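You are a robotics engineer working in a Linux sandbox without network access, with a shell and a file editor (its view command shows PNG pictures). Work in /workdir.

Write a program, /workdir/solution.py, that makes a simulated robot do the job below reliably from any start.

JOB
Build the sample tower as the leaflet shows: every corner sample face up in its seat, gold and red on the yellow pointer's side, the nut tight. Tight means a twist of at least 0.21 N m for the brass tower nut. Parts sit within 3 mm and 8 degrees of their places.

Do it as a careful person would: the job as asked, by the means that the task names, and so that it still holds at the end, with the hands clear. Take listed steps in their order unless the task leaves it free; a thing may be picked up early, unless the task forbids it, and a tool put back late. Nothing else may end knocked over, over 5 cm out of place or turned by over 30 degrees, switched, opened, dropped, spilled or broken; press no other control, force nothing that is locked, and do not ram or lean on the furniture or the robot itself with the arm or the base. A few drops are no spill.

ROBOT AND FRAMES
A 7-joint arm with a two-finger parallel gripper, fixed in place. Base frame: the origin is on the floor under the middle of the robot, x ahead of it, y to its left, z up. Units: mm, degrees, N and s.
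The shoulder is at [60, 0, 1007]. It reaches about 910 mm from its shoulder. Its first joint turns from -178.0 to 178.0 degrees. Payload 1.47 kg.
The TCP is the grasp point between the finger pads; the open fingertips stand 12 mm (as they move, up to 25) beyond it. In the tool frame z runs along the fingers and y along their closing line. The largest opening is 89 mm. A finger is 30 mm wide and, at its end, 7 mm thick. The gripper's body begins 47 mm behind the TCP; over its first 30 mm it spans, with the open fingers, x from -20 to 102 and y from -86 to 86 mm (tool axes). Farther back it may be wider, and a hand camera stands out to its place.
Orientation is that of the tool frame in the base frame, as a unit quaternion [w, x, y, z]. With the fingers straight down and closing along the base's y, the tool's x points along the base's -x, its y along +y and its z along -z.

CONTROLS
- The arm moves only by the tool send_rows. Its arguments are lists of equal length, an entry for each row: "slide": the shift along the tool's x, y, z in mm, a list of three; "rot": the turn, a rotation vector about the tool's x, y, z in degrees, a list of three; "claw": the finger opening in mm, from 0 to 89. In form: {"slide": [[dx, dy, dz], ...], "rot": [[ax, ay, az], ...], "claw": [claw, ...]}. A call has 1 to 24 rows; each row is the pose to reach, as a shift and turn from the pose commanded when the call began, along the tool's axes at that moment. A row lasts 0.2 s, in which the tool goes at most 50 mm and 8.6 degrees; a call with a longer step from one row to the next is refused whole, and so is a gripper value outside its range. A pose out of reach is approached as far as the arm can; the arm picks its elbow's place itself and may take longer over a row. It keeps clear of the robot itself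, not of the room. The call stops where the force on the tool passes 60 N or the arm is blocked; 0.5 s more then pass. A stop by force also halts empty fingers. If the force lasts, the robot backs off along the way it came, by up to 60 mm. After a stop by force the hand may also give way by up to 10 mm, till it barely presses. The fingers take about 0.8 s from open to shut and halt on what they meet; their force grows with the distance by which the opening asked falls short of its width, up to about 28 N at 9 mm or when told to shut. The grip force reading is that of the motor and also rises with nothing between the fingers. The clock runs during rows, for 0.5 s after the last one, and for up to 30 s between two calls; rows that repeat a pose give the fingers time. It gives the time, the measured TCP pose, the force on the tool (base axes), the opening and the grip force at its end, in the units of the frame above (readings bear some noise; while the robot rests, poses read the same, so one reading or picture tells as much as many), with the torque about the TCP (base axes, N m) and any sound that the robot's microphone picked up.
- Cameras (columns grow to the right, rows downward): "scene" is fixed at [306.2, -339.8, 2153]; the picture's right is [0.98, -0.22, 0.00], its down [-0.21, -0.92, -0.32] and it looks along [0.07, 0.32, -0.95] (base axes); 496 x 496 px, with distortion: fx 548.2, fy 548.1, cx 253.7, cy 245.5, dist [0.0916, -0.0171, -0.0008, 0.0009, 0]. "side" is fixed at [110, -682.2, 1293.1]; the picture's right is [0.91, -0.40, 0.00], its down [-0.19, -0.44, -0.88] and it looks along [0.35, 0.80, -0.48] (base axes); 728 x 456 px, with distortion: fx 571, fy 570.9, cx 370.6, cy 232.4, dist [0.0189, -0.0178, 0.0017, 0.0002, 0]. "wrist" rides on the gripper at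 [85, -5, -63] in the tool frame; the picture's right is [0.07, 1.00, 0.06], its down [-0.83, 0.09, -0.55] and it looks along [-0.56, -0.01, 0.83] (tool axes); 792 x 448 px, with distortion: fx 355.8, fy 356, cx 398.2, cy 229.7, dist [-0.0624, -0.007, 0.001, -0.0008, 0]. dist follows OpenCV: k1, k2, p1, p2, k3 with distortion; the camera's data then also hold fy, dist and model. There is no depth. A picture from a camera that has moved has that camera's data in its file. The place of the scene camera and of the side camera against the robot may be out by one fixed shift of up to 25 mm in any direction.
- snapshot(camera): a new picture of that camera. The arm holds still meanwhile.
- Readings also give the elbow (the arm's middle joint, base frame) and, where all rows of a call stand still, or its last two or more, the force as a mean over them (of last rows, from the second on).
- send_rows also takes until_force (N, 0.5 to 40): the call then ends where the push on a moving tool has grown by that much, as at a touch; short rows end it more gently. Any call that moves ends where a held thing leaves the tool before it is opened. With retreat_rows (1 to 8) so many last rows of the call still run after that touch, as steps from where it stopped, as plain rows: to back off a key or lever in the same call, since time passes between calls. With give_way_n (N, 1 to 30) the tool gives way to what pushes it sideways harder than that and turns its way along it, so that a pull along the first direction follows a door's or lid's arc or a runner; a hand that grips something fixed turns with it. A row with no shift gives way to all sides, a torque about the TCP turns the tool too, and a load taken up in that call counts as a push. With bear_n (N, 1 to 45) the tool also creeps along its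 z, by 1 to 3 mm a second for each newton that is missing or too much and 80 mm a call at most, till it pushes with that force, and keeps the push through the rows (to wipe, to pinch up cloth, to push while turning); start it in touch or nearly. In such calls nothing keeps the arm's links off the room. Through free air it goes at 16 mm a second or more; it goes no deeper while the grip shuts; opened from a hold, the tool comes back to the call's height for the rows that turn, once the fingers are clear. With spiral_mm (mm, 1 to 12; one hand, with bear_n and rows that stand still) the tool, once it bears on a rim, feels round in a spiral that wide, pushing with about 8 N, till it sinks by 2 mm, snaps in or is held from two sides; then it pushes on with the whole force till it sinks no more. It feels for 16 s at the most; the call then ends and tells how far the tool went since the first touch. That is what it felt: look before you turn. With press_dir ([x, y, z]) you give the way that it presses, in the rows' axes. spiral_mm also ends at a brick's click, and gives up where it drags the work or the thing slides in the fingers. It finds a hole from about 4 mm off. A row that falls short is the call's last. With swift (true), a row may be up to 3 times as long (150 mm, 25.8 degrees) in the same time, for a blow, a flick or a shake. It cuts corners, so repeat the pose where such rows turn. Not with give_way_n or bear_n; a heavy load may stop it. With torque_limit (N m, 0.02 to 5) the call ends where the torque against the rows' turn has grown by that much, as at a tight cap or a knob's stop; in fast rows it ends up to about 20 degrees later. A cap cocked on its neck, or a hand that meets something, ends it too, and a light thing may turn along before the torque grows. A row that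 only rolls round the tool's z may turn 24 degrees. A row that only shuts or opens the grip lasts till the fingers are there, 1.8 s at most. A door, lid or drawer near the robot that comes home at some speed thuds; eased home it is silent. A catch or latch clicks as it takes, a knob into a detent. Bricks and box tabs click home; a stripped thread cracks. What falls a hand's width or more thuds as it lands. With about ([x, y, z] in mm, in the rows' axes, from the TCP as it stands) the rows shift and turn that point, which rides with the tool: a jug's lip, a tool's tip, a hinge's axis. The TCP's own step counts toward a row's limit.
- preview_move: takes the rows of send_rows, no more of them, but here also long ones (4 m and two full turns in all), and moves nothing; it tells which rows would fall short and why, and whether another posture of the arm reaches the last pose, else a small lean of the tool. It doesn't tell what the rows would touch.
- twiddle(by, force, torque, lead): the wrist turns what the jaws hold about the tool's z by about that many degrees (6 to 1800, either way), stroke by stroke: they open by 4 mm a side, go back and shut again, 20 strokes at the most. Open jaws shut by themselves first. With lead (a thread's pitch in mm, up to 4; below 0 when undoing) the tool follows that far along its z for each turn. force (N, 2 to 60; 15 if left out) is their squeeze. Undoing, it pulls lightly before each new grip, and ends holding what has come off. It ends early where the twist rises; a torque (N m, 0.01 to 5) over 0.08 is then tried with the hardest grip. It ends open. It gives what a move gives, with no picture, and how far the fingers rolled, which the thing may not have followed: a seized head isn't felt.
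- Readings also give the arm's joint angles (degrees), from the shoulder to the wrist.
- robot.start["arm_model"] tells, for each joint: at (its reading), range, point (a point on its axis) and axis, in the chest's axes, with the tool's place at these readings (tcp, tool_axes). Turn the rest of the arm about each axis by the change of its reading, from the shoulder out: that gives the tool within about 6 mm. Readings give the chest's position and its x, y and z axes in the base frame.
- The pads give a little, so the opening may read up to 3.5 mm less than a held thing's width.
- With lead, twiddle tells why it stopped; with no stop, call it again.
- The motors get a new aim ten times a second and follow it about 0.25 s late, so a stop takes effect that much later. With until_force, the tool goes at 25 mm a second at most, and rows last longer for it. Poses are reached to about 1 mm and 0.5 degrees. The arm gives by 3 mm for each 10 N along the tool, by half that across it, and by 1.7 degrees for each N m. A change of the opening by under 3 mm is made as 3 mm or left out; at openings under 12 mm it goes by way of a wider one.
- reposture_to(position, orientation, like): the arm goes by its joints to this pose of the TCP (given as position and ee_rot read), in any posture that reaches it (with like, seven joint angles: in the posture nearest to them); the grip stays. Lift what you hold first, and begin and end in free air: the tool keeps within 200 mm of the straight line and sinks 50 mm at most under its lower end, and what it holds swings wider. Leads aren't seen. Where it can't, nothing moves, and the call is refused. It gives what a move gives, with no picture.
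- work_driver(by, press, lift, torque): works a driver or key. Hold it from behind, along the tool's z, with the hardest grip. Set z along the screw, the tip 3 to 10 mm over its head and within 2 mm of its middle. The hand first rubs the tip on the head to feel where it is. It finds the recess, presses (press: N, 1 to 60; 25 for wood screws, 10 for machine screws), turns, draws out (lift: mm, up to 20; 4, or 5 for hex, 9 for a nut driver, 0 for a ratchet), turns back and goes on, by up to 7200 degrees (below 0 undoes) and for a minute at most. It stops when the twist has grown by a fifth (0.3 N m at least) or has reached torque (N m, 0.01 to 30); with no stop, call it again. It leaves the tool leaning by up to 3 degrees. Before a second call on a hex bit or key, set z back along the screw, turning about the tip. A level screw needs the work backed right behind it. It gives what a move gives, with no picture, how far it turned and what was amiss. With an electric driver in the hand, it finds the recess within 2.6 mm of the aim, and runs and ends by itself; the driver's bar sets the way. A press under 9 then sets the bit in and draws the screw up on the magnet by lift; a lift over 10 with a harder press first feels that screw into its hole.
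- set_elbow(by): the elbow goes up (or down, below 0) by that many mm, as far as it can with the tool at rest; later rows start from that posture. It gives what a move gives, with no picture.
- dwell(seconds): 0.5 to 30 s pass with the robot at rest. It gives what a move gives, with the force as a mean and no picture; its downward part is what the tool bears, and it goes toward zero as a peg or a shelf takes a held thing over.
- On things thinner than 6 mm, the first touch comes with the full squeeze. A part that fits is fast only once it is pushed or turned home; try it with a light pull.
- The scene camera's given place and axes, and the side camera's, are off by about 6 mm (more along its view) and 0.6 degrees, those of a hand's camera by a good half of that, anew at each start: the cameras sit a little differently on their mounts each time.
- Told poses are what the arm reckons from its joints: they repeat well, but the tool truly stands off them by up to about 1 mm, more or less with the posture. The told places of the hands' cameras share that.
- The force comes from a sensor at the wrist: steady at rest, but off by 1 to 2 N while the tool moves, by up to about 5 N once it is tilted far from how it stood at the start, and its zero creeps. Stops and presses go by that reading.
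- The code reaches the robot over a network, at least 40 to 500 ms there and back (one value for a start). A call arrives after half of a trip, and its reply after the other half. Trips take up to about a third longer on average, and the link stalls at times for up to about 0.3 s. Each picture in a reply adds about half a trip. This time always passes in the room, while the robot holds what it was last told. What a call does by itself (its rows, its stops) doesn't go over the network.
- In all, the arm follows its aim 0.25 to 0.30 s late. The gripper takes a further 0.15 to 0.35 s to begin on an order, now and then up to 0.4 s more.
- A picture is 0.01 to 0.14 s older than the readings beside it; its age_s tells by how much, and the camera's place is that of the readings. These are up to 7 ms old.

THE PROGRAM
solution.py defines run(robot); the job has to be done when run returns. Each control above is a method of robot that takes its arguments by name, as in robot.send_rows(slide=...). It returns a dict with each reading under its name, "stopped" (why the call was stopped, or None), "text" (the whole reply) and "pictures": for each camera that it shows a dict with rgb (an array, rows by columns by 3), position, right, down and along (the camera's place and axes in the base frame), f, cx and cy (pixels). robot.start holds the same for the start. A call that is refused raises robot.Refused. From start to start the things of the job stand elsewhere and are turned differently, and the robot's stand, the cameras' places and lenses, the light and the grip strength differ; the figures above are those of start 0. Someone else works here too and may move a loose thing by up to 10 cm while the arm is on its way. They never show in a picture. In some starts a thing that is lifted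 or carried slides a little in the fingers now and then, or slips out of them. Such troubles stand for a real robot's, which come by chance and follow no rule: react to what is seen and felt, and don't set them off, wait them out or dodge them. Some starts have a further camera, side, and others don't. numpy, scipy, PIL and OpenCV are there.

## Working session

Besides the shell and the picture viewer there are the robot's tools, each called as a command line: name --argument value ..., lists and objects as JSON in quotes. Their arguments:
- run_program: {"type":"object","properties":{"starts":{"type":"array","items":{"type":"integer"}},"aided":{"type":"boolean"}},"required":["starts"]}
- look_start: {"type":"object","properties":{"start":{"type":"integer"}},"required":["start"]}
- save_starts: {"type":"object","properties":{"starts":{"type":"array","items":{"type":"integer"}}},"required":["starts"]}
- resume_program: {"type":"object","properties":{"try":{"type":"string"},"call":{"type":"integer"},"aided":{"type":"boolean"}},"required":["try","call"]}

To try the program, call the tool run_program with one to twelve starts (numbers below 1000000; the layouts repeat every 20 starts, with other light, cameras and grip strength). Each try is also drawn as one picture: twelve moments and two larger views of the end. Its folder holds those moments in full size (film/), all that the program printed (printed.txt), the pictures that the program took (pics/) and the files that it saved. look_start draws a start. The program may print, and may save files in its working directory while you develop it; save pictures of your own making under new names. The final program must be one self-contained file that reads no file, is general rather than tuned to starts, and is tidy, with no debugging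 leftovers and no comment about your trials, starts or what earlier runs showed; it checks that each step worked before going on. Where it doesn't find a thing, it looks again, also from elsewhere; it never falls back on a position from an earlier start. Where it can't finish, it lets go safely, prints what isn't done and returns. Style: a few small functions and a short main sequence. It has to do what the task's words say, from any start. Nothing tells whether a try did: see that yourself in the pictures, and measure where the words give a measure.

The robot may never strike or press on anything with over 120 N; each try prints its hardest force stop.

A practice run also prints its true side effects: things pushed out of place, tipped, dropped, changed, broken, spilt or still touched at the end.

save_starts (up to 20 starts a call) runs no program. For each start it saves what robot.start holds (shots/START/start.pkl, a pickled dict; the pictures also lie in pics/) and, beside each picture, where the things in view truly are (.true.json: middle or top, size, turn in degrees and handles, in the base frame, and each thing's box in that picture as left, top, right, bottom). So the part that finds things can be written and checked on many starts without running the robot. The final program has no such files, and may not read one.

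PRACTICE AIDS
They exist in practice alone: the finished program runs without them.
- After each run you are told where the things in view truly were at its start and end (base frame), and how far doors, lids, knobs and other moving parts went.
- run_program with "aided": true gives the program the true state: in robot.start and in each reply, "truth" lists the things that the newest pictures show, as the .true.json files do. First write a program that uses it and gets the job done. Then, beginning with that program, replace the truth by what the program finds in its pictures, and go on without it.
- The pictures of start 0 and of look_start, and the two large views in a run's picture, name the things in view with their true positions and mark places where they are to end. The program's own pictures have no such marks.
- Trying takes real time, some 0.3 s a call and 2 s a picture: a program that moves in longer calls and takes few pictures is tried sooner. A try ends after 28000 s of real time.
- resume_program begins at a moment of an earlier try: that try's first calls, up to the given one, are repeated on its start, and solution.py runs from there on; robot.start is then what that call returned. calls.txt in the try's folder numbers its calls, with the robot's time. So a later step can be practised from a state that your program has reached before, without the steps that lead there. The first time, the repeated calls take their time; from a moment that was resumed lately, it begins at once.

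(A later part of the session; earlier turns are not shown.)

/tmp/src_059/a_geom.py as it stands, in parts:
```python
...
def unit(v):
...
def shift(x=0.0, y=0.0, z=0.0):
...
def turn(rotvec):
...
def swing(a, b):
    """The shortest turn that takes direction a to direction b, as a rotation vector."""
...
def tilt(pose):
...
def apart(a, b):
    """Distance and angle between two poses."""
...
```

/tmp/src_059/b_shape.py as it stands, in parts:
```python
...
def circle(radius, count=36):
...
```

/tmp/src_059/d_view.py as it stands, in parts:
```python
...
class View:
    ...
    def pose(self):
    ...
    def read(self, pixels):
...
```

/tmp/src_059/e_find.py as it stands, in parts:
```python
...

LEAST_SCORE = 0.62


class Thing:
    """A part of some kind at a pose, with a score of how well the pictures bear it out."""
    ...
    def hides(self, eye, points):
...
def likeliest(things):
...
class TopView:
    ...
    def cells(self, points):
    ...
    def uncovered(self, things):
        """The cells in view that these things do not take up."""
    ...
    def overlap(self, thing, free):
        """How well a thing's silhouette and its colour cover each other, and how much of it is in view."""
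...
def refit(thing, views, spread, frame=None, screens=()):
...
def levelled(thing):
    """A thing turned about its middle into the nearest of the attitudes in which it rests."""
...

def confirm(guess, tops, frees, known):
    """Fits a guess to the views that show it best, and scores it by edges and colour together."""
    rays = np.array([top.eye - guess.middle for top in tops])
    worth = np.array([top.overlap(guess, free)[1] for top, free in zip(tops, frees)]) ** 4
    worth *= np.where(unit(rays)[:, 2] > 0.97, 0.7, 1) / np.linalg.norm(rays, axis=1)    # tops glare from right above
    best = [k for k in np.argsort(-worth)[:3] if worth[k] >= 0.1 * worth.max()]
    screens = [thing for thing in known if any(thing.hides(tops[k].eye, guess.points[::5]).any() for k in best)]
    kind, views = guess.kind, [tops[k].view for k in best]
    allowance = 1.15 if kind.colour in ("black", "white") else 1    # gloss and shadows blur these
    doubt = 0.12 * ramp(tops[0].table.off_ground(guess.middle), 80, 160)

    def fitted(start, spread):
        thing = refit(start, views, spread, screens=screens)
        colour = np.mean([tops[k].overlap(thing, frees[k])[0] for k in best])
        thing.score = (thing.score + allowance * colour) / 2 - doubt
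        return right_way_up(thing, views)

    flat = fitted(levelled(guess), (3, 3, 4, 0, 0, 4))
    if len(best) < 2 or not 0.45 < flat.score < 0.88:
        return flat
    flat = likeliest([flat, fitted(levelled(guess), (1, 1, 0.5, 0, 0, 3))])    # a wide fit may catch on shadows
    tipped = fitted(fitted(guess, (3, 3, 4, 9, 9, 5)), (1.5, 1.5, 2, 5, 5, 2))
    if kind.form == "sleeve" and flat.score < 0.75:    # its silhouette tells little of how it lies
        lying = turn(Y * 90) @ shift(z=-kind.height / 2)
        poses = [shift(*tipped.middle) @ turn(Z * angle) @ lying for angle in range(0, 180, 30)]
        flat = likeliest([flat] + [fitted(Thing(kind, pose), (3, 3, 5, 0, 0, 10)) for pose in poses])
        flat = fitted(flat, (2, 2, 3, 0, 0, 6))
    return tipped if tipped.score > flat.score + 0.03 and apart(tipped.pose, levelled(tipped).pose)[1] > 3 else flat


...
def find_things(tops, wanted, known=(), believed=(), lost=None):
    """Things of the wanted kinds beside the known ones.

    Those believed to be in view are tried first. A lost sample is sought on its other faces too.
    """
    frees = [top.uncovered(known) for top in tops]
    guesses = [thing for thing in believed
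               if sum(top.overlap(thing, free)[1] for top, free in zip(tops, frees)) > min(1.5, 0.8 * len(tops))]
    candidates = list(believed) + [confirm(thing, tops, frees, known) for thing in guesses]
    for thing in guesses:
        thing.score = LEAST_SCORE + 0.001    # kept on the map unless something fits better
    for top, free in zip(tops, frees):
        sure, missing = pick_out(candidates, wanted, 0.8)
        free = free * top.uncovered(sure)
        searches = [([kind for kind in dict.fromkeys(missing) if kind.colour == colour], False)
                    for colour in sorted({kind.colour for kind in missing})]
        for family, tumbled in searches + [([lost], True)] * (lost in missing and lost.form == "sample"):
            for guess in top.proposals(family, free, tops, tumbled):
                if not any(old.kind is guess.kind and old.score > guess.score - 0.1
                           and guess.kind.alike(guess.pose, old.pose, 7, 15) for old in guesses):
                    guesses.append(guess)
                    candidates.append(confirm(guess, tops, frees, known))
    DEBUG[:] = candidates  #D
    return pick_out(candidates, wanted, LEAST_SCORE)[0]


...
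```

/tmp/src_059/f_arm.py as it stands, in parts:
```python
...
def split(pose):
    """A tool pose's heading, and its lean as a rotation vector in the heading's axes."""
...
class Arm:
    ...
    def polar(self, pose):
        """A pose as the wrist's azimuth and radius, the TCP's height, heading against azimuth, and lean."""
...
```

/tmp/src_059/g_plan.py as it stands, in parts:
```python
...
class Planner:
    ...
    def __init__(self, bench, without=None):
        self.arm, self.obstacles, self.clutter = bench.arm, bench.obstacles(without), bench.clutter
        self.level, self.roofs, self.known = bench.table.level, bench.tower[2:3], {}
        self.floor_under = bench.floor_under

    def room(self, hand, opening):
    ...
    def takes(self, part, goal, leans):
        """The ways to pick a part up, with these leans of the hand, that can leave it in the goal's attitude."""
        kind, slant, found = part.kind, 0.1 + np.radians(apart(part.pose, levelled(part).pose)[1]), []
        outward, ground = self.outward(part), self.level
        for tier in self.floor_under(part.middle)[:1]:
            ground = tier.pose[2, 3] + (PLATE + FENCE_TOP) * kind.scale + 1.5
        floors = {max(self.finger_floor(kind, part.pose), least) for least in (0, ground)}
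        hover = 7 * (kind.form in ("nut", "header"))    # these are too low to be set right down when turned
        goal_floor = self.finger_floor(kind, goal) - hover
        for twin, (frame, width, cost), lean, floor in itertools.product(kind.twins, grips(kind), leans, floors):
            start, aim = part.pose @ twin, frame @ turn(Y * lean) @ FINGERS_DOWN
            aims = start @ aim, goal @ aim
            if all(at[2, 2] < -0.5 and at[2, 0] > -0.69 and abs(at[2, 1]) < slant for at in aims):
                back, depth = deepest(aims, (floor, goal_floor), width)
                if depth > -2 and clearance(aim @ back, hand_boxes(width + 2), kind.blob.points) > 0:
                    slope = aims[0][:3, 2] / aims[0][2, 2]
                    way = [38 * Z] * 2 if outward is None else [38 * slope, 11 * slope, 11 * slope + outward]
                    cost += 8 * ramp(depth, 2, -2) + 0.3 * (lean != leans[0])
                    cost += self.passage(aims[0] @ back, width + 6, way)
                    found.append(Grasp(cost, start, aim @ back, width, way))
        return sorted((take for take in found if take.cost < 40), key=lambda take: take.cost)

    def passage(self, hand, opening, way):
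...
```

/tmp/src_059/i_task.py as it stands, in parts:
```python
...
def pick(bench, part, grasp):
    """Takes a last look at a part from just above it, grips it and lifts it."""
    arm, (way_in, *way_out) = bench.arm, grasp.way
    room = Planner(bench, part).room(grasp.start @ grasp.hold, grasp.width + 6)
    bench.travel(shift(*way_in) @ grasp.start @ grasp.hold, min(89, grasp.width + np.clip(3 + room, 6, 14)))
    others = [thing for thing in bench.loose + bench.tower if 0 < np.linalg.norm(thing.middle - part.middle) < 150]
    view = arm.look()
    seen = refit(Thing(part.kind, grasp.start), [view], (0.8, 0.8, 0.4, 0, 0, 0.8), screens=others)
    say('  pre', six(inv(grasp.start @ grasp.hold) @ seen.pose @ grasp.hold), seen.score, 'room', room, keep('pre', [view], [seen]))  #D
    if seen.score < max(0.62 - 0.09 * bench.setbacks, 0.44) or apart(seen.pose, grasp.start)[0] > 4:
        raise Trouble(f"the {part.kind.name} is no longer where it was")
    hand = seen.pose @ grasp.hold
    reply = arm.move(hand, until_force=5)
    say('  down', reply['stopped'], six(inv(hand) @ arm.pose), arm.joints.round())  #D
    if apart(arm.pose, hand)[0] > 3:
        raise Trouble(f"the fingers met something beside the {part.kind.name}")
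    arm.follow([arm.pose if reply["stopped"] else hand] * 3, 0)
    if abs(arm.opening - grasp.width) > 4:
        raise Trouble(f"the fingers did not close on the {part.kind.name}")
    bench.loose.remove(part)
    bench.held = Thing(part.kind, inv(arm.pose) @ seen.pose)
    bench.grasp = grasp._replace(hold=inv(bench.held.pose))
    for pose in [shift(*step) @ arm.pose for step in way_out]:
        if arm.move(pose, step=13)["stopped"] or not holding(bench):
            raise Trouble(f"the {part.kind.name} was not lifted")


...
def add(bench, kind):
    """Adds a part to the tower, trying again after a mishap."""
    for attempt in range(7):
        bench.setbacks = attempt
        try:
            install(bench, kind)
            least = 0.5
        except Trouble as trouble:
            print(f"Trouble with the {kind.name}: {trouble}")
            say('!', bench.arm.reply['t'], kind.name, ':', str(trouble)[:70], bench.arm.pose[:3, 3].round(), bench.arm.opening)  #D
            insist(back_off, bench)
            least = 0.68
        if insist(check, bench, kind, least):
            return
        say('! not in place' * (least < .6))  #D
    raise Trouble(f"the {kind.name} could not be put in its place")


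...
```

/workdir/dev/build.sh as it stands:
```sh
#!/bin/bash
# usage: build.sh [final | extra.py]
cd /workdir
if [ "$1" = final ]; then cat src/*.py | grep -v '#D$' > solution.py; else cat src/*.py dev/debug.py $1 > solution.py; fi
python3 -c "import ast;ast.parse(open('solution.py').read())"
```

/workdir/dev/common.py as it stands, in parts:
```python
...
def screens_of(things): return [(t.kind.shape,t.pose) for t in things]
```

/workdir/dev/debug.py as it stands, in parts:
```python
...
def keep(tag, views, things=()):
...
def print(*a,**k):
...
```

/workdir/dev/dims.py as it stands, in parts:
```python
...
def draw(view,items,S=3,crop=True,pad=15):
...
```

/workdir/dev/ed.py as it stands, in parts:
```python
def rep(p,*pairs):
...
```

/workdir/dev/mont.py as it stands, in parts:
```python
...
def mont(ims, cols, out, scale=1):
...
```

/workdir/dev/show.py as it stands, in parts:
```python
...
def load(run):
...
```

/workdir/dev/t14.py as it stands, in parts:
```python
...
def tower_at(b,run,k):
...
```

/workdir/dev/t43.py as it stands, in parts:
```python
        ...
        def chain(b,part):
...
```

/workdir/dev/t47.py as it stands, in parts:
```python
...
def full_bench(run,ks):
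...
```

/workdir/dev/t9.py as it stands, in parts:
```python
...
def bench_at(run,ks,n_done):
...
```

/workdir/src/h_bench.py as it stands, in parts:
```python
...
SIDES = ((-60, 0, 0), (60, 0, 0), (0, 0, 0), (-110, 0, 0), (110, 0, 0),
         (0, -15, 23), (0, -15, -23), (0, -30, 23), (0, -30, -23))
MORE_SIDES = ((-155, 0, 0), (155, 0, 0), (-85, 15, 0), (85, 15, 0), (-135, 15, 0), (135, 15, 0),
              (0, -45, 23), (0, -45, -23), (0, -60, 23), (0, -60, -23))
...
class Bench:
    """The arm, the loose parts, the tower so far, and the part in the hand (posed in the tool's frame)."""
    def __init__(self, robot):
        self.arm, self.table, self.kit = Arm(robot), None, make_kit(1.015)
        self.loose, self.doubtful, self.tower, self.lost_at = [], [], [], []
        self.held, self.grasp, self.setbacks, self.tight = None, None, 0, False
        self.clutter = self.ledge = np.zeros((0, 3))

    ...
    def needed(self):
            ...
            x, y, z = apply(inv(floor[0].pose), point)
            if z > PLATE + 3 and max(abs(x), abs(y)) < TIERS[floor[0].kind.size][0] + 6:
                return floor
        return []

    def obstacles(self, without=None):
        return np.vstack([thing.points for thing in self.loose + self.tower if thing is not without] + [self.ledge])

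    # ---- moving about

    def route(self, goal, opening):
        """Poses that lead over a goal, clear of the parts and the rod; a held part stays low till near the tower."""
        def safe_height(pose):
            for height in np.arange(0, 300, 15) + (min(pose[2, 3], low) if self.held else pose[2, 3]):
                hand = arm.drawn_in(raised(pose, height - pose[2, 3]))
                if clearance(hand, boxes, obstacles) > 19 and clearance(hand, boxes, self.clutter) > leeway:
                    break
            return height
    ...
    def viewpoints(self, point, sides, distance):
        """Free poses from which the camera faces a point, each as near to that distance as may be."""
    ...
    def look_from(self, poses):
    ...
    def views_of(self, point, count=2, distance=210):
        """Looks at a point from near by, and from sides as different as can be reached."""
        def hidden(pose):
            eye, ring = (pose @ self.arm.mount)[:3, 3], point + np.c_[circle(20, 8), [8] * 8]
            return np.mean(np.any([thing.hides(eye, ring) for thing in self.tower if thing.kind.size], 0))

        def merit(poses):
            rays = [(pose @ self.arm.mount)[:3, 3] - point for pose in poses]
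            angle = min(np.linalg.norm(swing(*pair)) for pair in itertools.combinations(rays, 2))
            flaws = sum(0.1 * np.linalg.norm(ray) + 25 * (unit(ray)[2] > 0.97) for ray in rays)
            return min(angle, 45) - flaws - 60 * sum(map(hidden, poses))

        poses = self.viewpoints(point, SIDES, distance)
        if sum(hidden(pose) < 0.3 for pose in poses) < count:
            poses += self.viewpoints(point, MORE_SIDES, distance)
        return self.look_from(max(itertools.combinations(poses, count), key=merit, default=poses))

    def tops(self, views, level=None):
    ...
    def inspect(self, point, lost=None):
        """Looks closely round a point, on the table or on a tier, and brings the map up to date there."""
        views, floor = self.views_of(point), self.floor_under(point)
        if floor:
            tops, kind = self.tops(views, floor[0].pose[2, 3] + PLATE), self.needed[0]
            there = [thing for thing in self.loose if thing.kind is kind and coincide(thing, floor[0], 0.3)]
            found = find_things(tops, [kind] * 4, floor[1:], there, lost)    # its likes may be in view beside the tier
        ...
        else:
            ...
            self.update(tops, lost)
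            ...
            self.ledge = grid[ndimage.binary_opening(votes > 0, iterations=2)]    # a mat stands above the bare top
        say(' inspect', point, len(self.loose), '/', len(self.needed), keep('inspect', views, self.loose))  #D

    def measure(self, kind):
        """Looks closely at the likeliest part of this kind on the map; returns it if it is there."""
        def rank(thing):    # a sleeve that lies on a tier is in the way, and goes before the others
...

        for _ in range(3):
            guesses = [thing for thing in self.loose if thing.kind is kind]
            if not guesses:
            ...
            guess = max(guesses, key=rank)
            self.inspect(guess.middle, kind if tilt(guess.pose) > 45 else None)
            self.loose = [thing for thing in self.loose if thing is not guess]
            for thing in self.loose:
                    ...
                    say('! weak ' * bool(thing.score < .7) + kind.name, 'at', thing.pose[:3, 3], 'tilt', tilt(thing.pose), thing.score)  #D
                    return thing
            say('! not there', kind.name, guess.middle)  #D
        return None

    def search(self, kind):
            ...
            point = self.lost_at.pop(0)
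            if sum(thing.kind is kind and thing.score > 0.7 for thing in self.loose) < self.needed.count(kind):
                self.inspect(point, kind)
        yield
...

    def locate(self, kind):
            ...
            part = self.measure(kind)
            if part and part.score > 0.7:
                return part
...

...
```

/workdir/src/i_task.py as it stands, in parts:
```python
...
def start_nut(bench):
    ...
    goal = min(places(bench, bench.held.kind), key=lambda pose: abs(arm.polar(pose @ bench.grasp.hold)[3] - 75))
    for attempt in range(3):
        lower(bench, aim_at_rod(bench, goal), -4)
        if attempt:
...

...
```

```bash
cd /workdir && cat > /tmp/e6.py <<'EOF'
import sys; sys.path.insert(0,'dev')
from ed import *
rep('e_find.py',
'def confirm(guess, tops, frees, known):','def confirm(guess, tops, frees, known, lost):',
'''    flat = fitted(levelled(guess), (3, 3, 4, 0, 0, 4))
''','''    def leaning(lean):
        start = Thing(kind, shift(*guess.middle) @ turn(lean) @ shift(*-guess.middle) @ guess.pose)
        return fitted(fitted(start, (3, 3, 4, 9, 9, 5)), (1.5, 1.5, 2, 5, 5, 2))

    flat = fitted(levelled(guess), (3, 3, 4, 0, 0, 4))
''',
'''    tipped = fitted(fitted(guess, (3, 3, 4, 9, 9, 5)), (1.5, 1.5, 2, 5, 5, 2))
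''','''    tipped = leaning(0 * Z)
    if kind is lost and kind.size and max(flat.score, tipped.score) < 0.75:    # it may have fallen on another part
        tipped = likeliest([tipped] + [leaning(np.r_[lean, 0]) for lean in circle(20, 6)])
''',
'[confirm(thing, tops, frees, known) for','[confirm(thing, tops, frees, known, lost) for',
'candidates.append(confirm(guess, tops, frees, known))','candidates.append(confirm(guess, tops, frees, known, lost))')
rep('h_bench.py',
'''        self.loose, self.doubtful, self.tower, self.lost_at = [], [], [], []
''','''        self.loose, self.doubtful, self.tower, self.lost_at, self.tried = [], [], [], [], []
''',
'''    # ---- moving about
''','''    def times_tried(self, pose):
        """How often the hand has looked for the next part, or reached for it, in much this pose."""
        return sum(all(np.less(apart(pose, old), (25, 20))) for old in self.tried)

    # ---- moving about
''',
'''        """Looks at a point from near by, and from sides as different as can be reached."""
        def hidden(pose):
            eye, ring = (pose @ self.arm.mount)[:3, 3], point + np.c_[circle(20, 8), [8] * 8]
            return np.mean(np.any([thing.hides(eye, ring) for thing in self.tower if thing.kind.size], 0))

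        def merit(poses):
            rays = [(pose @ self.arm.mount)[:3, 3] - point for pose in poses]
            angle = min(np.linalg.norm(swing(*pair)) for pair in itertools.combinations(rays, 2))
            flaws = sum(0.1 * np.linalg.norm(ray) + 25 * (unit(ray)[2] > 0.97) for ray in rays)
            return min(angle, 45) - flaws - 60 * sum(map(hidden, poses))

        poses = self.viewpoints(point, SIDES, distance)
        if sum(hidden(pose) < 0.3 for pose in poses) < count:
            poses += self.viewpoints(point, MORE_SIDES, distance)
        return self.look_from(max(itertools.combinations(poses, count), key=merit, default=poses))
''','''        """Looks at a point from near by, from sides as different as can be reached, and rather from new ones."""
        def drawback(pose):
            eye, ring = (pose @ self.arm.mount)[:3, 3], point + np.c_[circle(20, 8), [8] * 8]
            hidden = [thing.hides(eye, ring) for thing in self.tower if thing.kind.size]
            hidden.append(clutter.query(np.linspace(ring, eye, 25)[4:])[0].min(0) < 8)
            return 60 * np.mean(np.any(hidden, 0)) + 18 * self.times_tried(pose)

        def merit(choice):
            angle = min(np.linalg.norm(swing(rays[j], rays[k])) for j, k in itertools.combinations(choice, 2))
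            return min(angle, 45) - sum(flaws[k] for k in choice)

        poses, clutter = self.viewpoints(point, SIDES, distance), cKDTree(self.clutter)
        if sum(drawback(pose) < 18 for pose in poses) < count:
            poses += self.viewpoints(point, MORE_SIDES, distance)
        rays, every = [(pose @ self.arm.mount)[:3, 3] - point for pose in poses], range(len(poses))
        flaws = [drawback(poses[k]) + 0.1 * np.linalg.norm(rays[k]) + 25 * (unit(rays[k])[2] > 0.97) for k in every]
        return self.look_from([poses[k] for k in max(itertools.combinations(every, count), key=merit, default=every)])
''',
'''on the table or on a tier, and brings the map up to date there."""''','''on the table or on a tier, and updates the map there; returns the views."""''',
'''keep('inspect', views, self.loose))  #D
''','''keep('inspect', views, self.loose))  #D
        return views
''',
'''            self.inspect(guess.middle, kind if tilt(guess.pose) > 45 else None)
''','''            self.tried += [view.hand for view in self.inspect(guess.middle, kind if tilt(guess.pose) > 8 else None)]
''')
rep('g_plan.py','''        self.floor_under = bench.floor_under
''','''        self.floor_under, self.times_tried = bench.floor_under, bench.times_tried
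''',
'''                    cost += self.passage(aims[0] @ back, width + 6, way)
''','''                    cost += self.passage(aims[0] @ back, width + 6, way) + 2.5 * self.times_tried(aims[0] @ back)
''')
rep('i_task.py',
'''    if apart(arm.pose, hand)[0] > 3:
''','''    if apart(arm.pose, hand)[0] > 3:
        bench.tried.append(hand)
''',
'''    for attempt in range(7):
        bench.setbacks = attempt
''','''    bench.tried = []
    for attempt in range(7):
        bench.setbacks = attempt
''')
EOF
python3 /tmp/e6.py; sed -n 1,50p src/d_view.py
```

```text
# ---------------------------------------------------------------- pictures

def fingertip(opening):
    """How far the fingertips stand beyond the TCP."""
    return np.sqrt(55.0 ** 2 - (opening / 2 - 9.0) ** 2) - 29.9


def finger_boxes(opening):
    """The fingers and their links as (low corner, high corner) in the tool frame."""
    tip, pad = fingertip(opening), opening / 2
    one = [((-16, pad, tip - 22), (16, pad + 8, tip)), ((-16, pad, tip - 38), (16, pad + 13, tip - 22)),
           ((-17, pad, tip - 50), (17, pad + 24, tip - 38)), ((-17, min(pad, 12), -47), (17, pad + 34, tip - 50))]
    return one + [((a[0], -b[1], a[2]), (b[0], -a[1], b[2])) for a, b in one]


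class View:
    """A picture of the wrist camera, with the hand's pose and opening."""

    def __init__(self, picture, hand, opening, mount_error):
        self.rgb = np.asarray(picture["rgb"], np.float32)
        self.focal = np.array([picture["f"], picture.get("fy", picture["f"])])
        self.centre = np.array([picture["cx"], picture["cy"]])
        self.dist = np.asarray(picture.get("dist", np.zeros(5)), float)
        u, _, vt = np.linalg.svd(np.array([picture[k] for k in ("right", "down", "along")], float).T)
        self.told = shift(*picture["position"])
        self.told[:3, :3] = u @ vt
        self.hand, self.opening, self.mount_error = hand, opening, mount_error

    @property
    def pose(self):
        return self.told @ nudge(self.mount_error)

    def lens(self, points):
        """Pixels of points that are given in the camera's frame."""
        depth = np.maximum(points[..., 2], np.hypot(points[..., 0], points[..., 1]) / 1.7)
        x, y = points[..., 0] / depth, points[..., 1] / depth
        k1, k2, p1, p2, k3 = self.dist
        r2 = x * x + y * y
        gain = 1 + r2 * (k1 + r2 * (k2 + r2 * k3))
        bent = [x * gain + 2 * p1 * x * y + p2 * (r2 + 2 * x * x), y * gain + p1 * (r2 + 2 * y * y) + 2 * p2 * x * y]
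        return np.stack(bent, -1) * self.focal + self.centre

    def pixels(self, points):
        return self.lens(apply(inv(self.pose), points))

    def read(self, pixels):
        grid = pixels.astype(np.float32).reshape(len(pixels), -1, 2)
        colours = cv2.remap(self.rgb, grid, None, cv2.INTER_CUBIC, borderMode=cv2.BORDER_REPLICATE)
        return np.clip(colours, 0, 255).reshape(pixels.shape[:-1] + (3,))
```

```bash
cd /workdir && cat > dev/t49.py <<'EOF'
exec(open('/workdir/dev/t47.py').read().split("\nif __name__")[0])
from multiprocessing import Pool
say=lambda *a:None
def job(run):
    L,kit=load(run); k=[i for i,(g,_,_) in enumerate(L) if g=='inspect'][0]
    b=full_bench(run,(k,k+1)); b.look_from=lambda P:P; out=[]; global cKDTree; real=cKDTree
    for t in b.loose:
        cKDTree=real; P=Bench.views_of(b,t.middle); cKDTree=lambda c:real(c[:0]); Q=Bench.views_of(b,t.middle)
        if not np.allclose(P,Q): out.append((t.kind.name,[b.arm.polar(p)[3:6].round() for p in P+Q]))
    cKDTree=real
    return run,out
if __name__=='__main__':
    runs={int(r.split('start')[1])%20:r.split('/')[1] for r in sorted(glob.glob('runs/05[59]_start*'))}
    with Pool(2) as p:
        for r in p.map(job,runs.values()): print(r)
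    b=full_bench('059_start1209',(157,158)); b.look_from=lambda P:P
    for _ in range(4):
        P=Bench.views_of(b,np.array((629.5,311.7,757.5))); b.tried+=P; print([(b.arm.polar(p)[3:6].round(),(p@b.arm.mount)[:3,3].round()) for p in P])
    b=bench_at('059_start1201',(122,123),0); tower_at(b,'059_start1201',122); kind=b.needed[0]; b.loose=[t for t in b.loose if t.kind is not kind]
    for _ in range(2):
        t0=time.time(); b.inspect(np.array((511,-48,763.)),kind); print([(t.kind.name,t.middle,tilt(t.pose),t.score) for t in b.loose if t.kind is kind],time.time()-t0)
    print(chain(b,[t for t in b.loose if t.kind is kind][0]))
EOF
time timeout 570 python3 dev/t49.py
```

```text
('059_start1201', [])
('059_start1202', [])
('055_start1103', [])
('055_start1104', [])
('055_start1105', [])
('055_start1108', [])
('055_start1110', [])
('055_start1112', [])
('059_start1213', [])
('055_start1115', [])
('055_start1117', [])
('059_start1218', [])
('059_start1200', [])
('059_start1206', [])
('059_start1207', [])
('059_start1209', [])
('059_start1211', [])
('059_start1214', [])
('059_start1216', [])
('059_start1219', [])
[(array([-106.,    0.,    0.]), array([649., 176., 966.])), (array([  9.,   0., -15.]), array([727., 270., 939.]))]
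[(array([-154.,    0.,    0.]), array([547., 202., 966.])), (array([-75.,   0.,  15.]), array([715., 180., 897.]))]
[(array([ 12.,   0., -30.]), array([694., 234., 986.])), (array([152.,   0.,   0.]), array([ 471.,  303., 1000.]))]
[(array([-125.,    0.,   15.]), array([575., 133., 924.])), (array([121.,   0.,  15.]), array([422., 374., 950.]))]
[('medium blue sample', array([509.34, -48.77, 766.37]), np.float64(22.391593569004087), np.float64(0.6926574323223096))] 12.313975811004639
[('medium blue sample', array([509.18, -48.61, 766.48]), np.float64(25.407263601393016), np.float64(0.7140647192957399))] 11.042322158813477
(np.True_, ['re t25 c3 w58 l15 0s', 'go t0 c1 w58 l0 0s'])
real	0m55.133s
user	1m30.368s
sys	0m1.921s
```

```bash
cd /workdir && sed -n 203,208p runs/059_start1209/trace.txt | cut -c1-120; python3 dev/resume.py 059_start1209 156 1 && dev/build.sh dev/extra.py; python3 dev/resume.py 059_start1209 157 1 && dev/build.sh dev/extra.py
```

```text
  lower False [-0.1  0.  -0.3  0.  -0.1 -0.2] [0.  0.2 0.3] @428
  tower [ 0.1 -0.2 -0.4  0.   0.  -1.5] 0.88 0.85 #155 @436
  tier on foot [-0.   0.1 85.6 -0.2  0.1 89.6] colour 0.77 0.82 @436
  CHECK [-0.2  0.1  0.1  0.9 -1.4 -0.1] 0.91 0.50 #156 @436
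 inspect [629.7 312.  757.4] 8 / 8 #158 @441
! not there sleeve [629.7 312.  757.4] @441
12 ['medium gold sample', 'sleeve'] 9
13 ['sleeve', 'small tier'] 8
```

resume_program --try "059_start1209" --call 437

```text
start 1209: the program ran to its end; ended at 1615 s after 227 calls; force stops 0; side effects: none; picture: runs/060_start1209/film.png
truly, at the start (base frame, mm): tower foot middle [484.0, 231.0, 841.0], turned 8.0 degrees; black sleeve middle [199.0, 609.0, 767.0], turned 70.0 degrees; large tier middle [394.0, 589.0, 767.0], turned 102.0 degrees; large gold corner sample middle [512.0, 66.0, 763.0], turned -50.0 degrees; large red corner sample middle [581.0, 110.0, 763.0], turned -157.0 degrees; large blue corner sample middle [432.0, 52.0, 763.0], turned -40.0 degrees; large white corner sample middle [343.0, 12.0, 763.0], turned 134.0 degrees; black sleeve middle [184.0, 560.0, 767.0], turned 163.0 degrees; medium tier middle [220.0, 385.0, 767.0], turned -70.0 degrees; medium gold corner sample middle [364.0, -99.0, 763.0], turned 74.0 degrees; medium red corner sample middle [439.0, -105.0, 763.0], turned 110.0 degrees; medium blue corner sample middle [542.0, -90.0, 763.0], turned -54.0 degrees; medium white corner sample middle [608.0, -26.0, 763.0], turned -32.0 degrees; black sleeve middle [210.0, 486.0, 767.0], turned -123.0 degrees; small tier middle [459.0, 431.0, 767.0], turned 105.0 degrees; small gold corner sample middle [544.0, -164.0, 762.0], turned 32.0 degrees
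truly, at the end (base frame, mm): tower foot middle [484.0, 232.0, 841.0], turned 8.0 degrees; black sleeve middle [482.0, 246.0, 866.0], turned -137.0 degrees; large tier middle [482.0, 247.0, 797.0], turned 96.0 degrees; large gold corner sample middle [443.0, 198.0, 800.0], turned 6.0 degrees; large red corner sample middle [530.0, 208.0, 800.0], turned 96.0 degrees; large blue corner sample middle [521.0, 295.0, 800.0], turned -174.0 degrees; large white corner sample middle [434.0, 286.0, 800.0], turned -83.0 degrees; black sleeve middle [481.0, 247.0, 820.0], turned 104.0 degrees; medium tier middle [482.0, 246.0, 843.0], turned -84.0 degrees; medium gold corner sample middle [451.0, 207.0, 846.0], turned 5.0 degrees; medium red corner sample middle [521.0, 215.0, 846.0], turned 95.0 degrees; medium blue corner sample middle [514.0, 285.0, 846.0], turned -175.0 degrees; medium white corner sample middle [443.0, 279.0, 846.0], turned -84.0 degrees; black sleeve middle [482.0, 247.0, 774.0], turned -160.0 degrees; small tier middle [459.0, 431.0, 767.0], turned 105.0 degrees; small gold corner sample middle [544.0, -164.0, 762.0], turned 32.0 degrees
! not there sleeve [554.8 313.  768.8] @12
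! overview for sleeve @12
! weak sleeve at [635.4 299.2 755.1] tilt 90.00 0.64 @34
! not there sleeve [214.  154.5 765.8] @63
! not there sleeve [607.4 401.9 766.8] @76
! not there sleeve [387.8 334.  763.6] @82
! not there sleeve [192.2 229.3 772.3] @86
! not there sleeve [198.9 134.1 766.8] @98
The end 14 False
wall 394 cpu 70
```

```bash
cd /workdir && cut -c1-160 runs/060_start1209/trace.txt | head -60
```

```text
  tower [ 0.2 -0.2 -0.2  0.   0.  -1. ] 0.85 0.85 #1 @7
 inspect [554.8 313.  768.8] 8 / 8 #3 @12
! not there sleeve [554.8 313.  768.8] @12
! overview for sleeve @12
 inspect [629.7 311.6 758. ] 8 / 8 #5 @34
! weak sleeve at [635.4 299.2 755.1] tilt 90.00 0.64 @34
 inspect [481.7 216.8 842.9] 7 / 8 #7 @40
 inspect [459.4 401.2 767. ] 7 / 8 #9 @49
 inspect [426.4 128.7 755.8] 8 / 8 #11 @55
 inspect [214.  154.5 765.8] 8 / 8 #13 @63
! not there sleeve [214.  154.5 765.8] @63
 inspect [610.9 257.8 755.8] 8 / 8 #15 @69
 inspect [607.4 401.9 766.8] 8 / 8 #17 @76
! not there sleeve [607.4 401.9 766.8] @76
 inspect [387.8 334.  763.6] 8 / 8 #19 @82
! not there sleeve [387.8 334.  763.6] @82
 inspect [192.2 229.3 772.3] 8 / 8 #21 @86
! not there sleeve [192.2 229.3 772.3] @86
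 inspect [406.8 353.  755.8] 8 / 8 #23 @92
 inspect [198.9 134.1 766.8] 8 / 8 #25 @98
! not there sleeve [198.9 134.1 766.8] @98
! overview for sleeve @98
 inspect [123.8 358.9 765.9] 8 / 8 #27 @119
! not there sleeve [123.8 358.9 765.9] @119
 inspect [481.7 276.8 842.9] 7 / 8 #29 @125
 inspect [459.5 461.3 766.9] 7 / 8 #31 @133
 inspect [555.9 140.  755.8] 7 / 8 #33 @139
 inspect [536.4 364.3 755.8] 7 / 8 #35 @145
 inspect [351.9 235.2 755.8] 8 / 8 #37 @151
 inspect [194.3 214.  770.1] 8 / 8 #39 @158
! not there sleeve [194.3 214.  770.1] @158
 inspect [220.8  81.7 765.1] 8 / 8 #41 @166
! not there sleeve [220.8  81.7 765.1] @166
 inspect [196.  158.3 758.7] 8 / 8 #43 @180
! not there sleeve [196.  158.3 758.7] @180
 inspect [631.2 309.9 755.1] 8 / 8 #45 @187
sleeve at [618.6 307.5 757.8] tilt 90.00 0.80 @187
  plan inf None 5.86 @187
! regrasp sleeve 90.00 90.00 [558.1 102.8 767.6] [ 0.  0. 38.] @187
  pre [ 0.6 -0.1 -0.2 -0.  -0.  -0.1] 0.92 room 2.69 #46 @190
  down None [ 0.4 -0.6 -0.4 -0.2 -0.1 -0.3] [12. 49. 12. 80. 20. 53. 77.] @191
  route [0 0 0 0 0 0 0 0 0 0 0 0 0] 180.00 -2.22 @193
  lower True [-0.5 -0.2 -0.2  0.2  0.  -0. ] [0.1 0.3 0.6] @196
 inspect [558.3 114.  768.1] 8 / 8 #48 @203
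sleeve at [558.8 103.  767.3] tilt 90.00 0.85 @203
  plan 1.80 24.71 inf @203
  pre [-0.2 -0.4 -0.1 -0.1 -0.   0.1] 0.94 room 30.00 #49 @206
  down None [-0.2 -0.4 -0.2 -0.1  0.1  0.1] [ -33.   37.   26.  115.   50.   55. -137.] @207
  route [0 0 0 0 0 0 0 0 0 0 0 0 0 0 0 0 0 0 0 0 0] 180.00 5 @209
  inhand [-0.   0.  -0.7 -0.  -0.   0. ] 0.94 22.90 #50 @218
  rod [0.  0.  0.5] 0.81 #51 @218
  lower False [-0.3 -0.2  0.4  0.   0.   0.2] [ 0.7  0.5 -0.2] @219
  lower True [-0.1  0.2  0.6  0.1 -0.1 -0.3] [0.6 0.5 0.4] @220
  tower [0.5 0.9 0.4 0.  0.  0.8] 0.82 0.77 #53 @226
  CHECK [ 0.2 -0.1  0.   0.1  0.1 -0. ] 0.97 0.50 #54 @226
The end 14 False
```

```bash
cd /workdir && cat > dev/t46.py <<'EOF'
exec(open('/workdir/dev/t14.py').read().split("\nif __name__")[0])
run='060_start1209'; ims=[]; L,kit=load(run); true=[t for t in L[45][2] if t.kind.name=='sleeve'][0]
for ks in ((4,5),(14,15),(44,45)):
    b=bench_at(run,ks,0); p=true.middle; V=b.views_of(); s=refit(true,V,(2,2,2,0,0,3))
    print('%.2f'%s.score,[round(float(t.overlap(s,t.uncovered([]))[0]),2) for t in b.tops(V)])
    for v,top in zip(V,b.tops(V)):
        ims.append(sq(draw(v,screens_of([s])),300))
        c=top.cells(p[None])[0].astype(int); w=lambda a:cv2.resize(np.ascontiguousarray(a[c[1]-30:c[1]+30,c[0]-30:c[0]+30]),(300,300),interpolation=0)
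        ims+=[w(top.rgb[...,::-1].clip(0,255)*(0.4+0.6*top.valid[...,None])).astype(np.uint8),np.dstack([w(top.masks['black'])*255]*3).astype(np.uint8)]
mont(ims,6,'v/a.png')
EOF
python3 dev/t46.py
```

```text
0.87 [0.51, 0.53]
0.67 [0.74, 0.53]
0.92 [0.78, 0.39]
```

View /workdir/v/a.png

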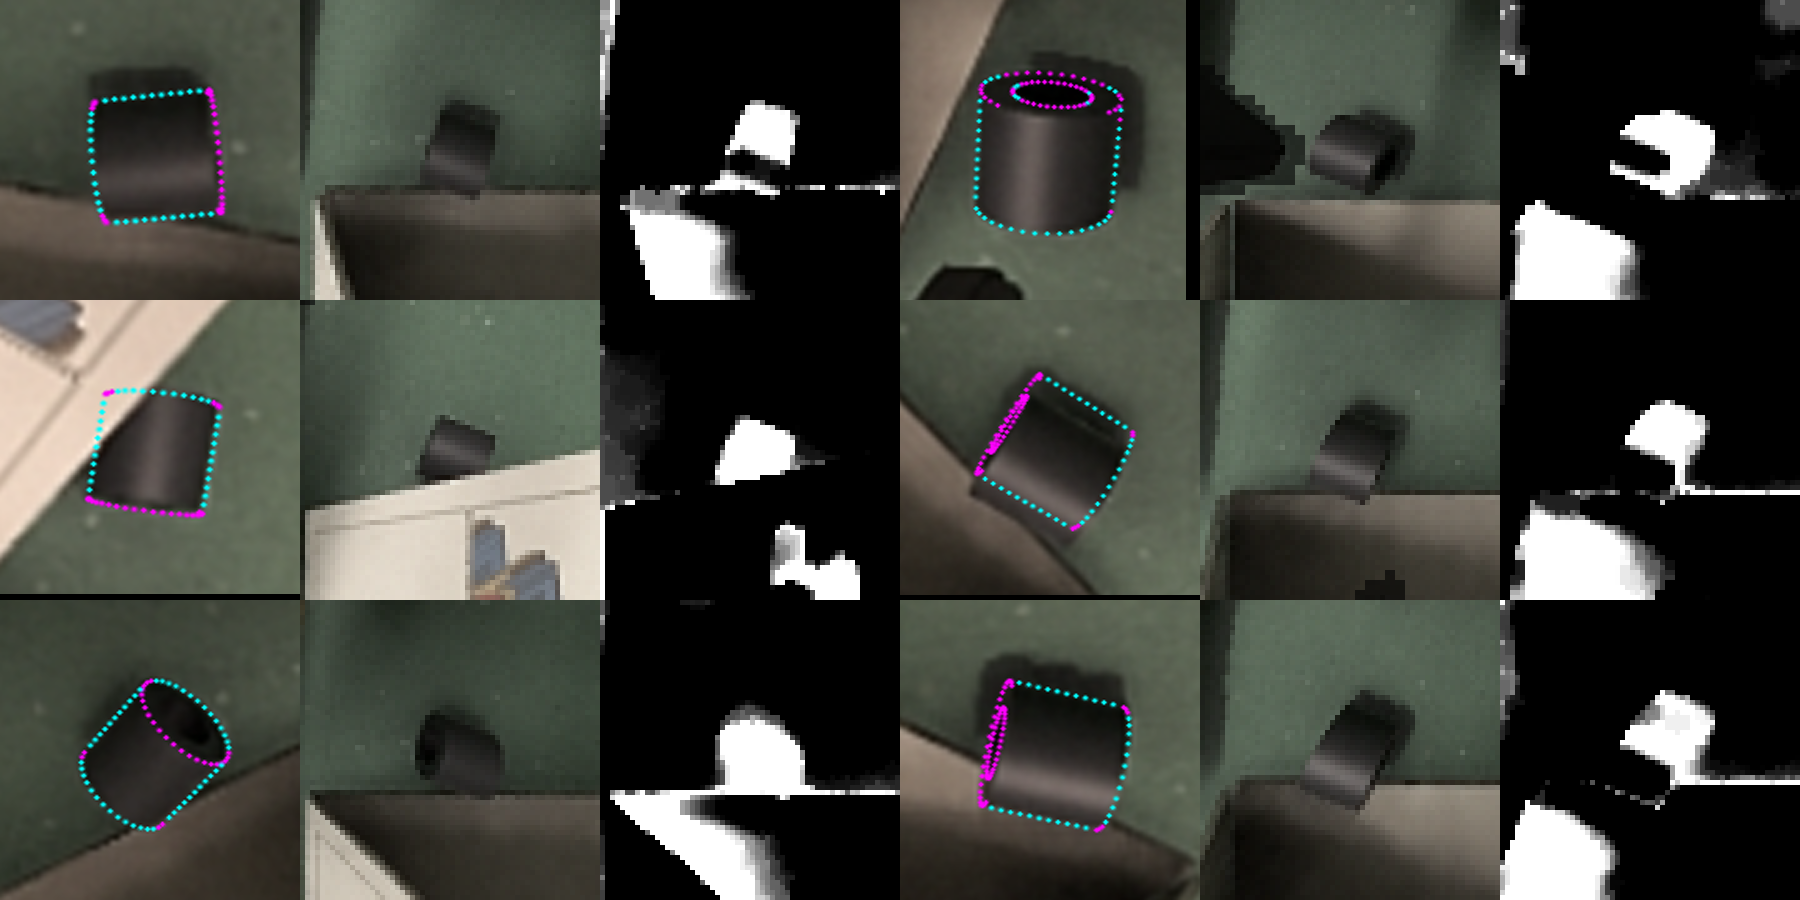

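```bash
cd /workdir && cat > /tmp/e7.py <<'EOF'
import sys; sys.path.insert(0,'dev')
from ed import *
rep('h_bench.py',
'''        """Looks closely at the likeliest part of this kind on the map; returns it if it is there."""''',
'''        """Looks closely at the likeliest part of this kind, again if it fits poorly; returns it if it is there."""''',
'''        for _ in range(3):
            guesses =''','''        for attempt in range(3):
            guesses =''',
'''                    return thing
            say('! not there', kind.name, guess.middle)  #D''','''                    if attempt or thing.score > SURE_SCORE:
                        return thing
            say('! not there', kind.name, guess.middle)  #D''',
'''thing.score > 0.7 for thing''','''thing.score > SURE_SCORE for thing''',
'''part.score > 0.7:''','''part.score > SURE_SCORE:''')
rep('e_find.py','LEAST_SCORE = 0.62\n','LEAST_SCORE, SURE_SCORE = 0.62, 0.7\n')
EOF
python3 /tmp/e7.py; dev/build.sh final && python3 dev/lint.py; dev/build.sh; rm -rf /tmp/src_061; cp -r src /tmp/src_061
```

```text
undefined ['np']
1863 lines; >140: [] >120: 0
```

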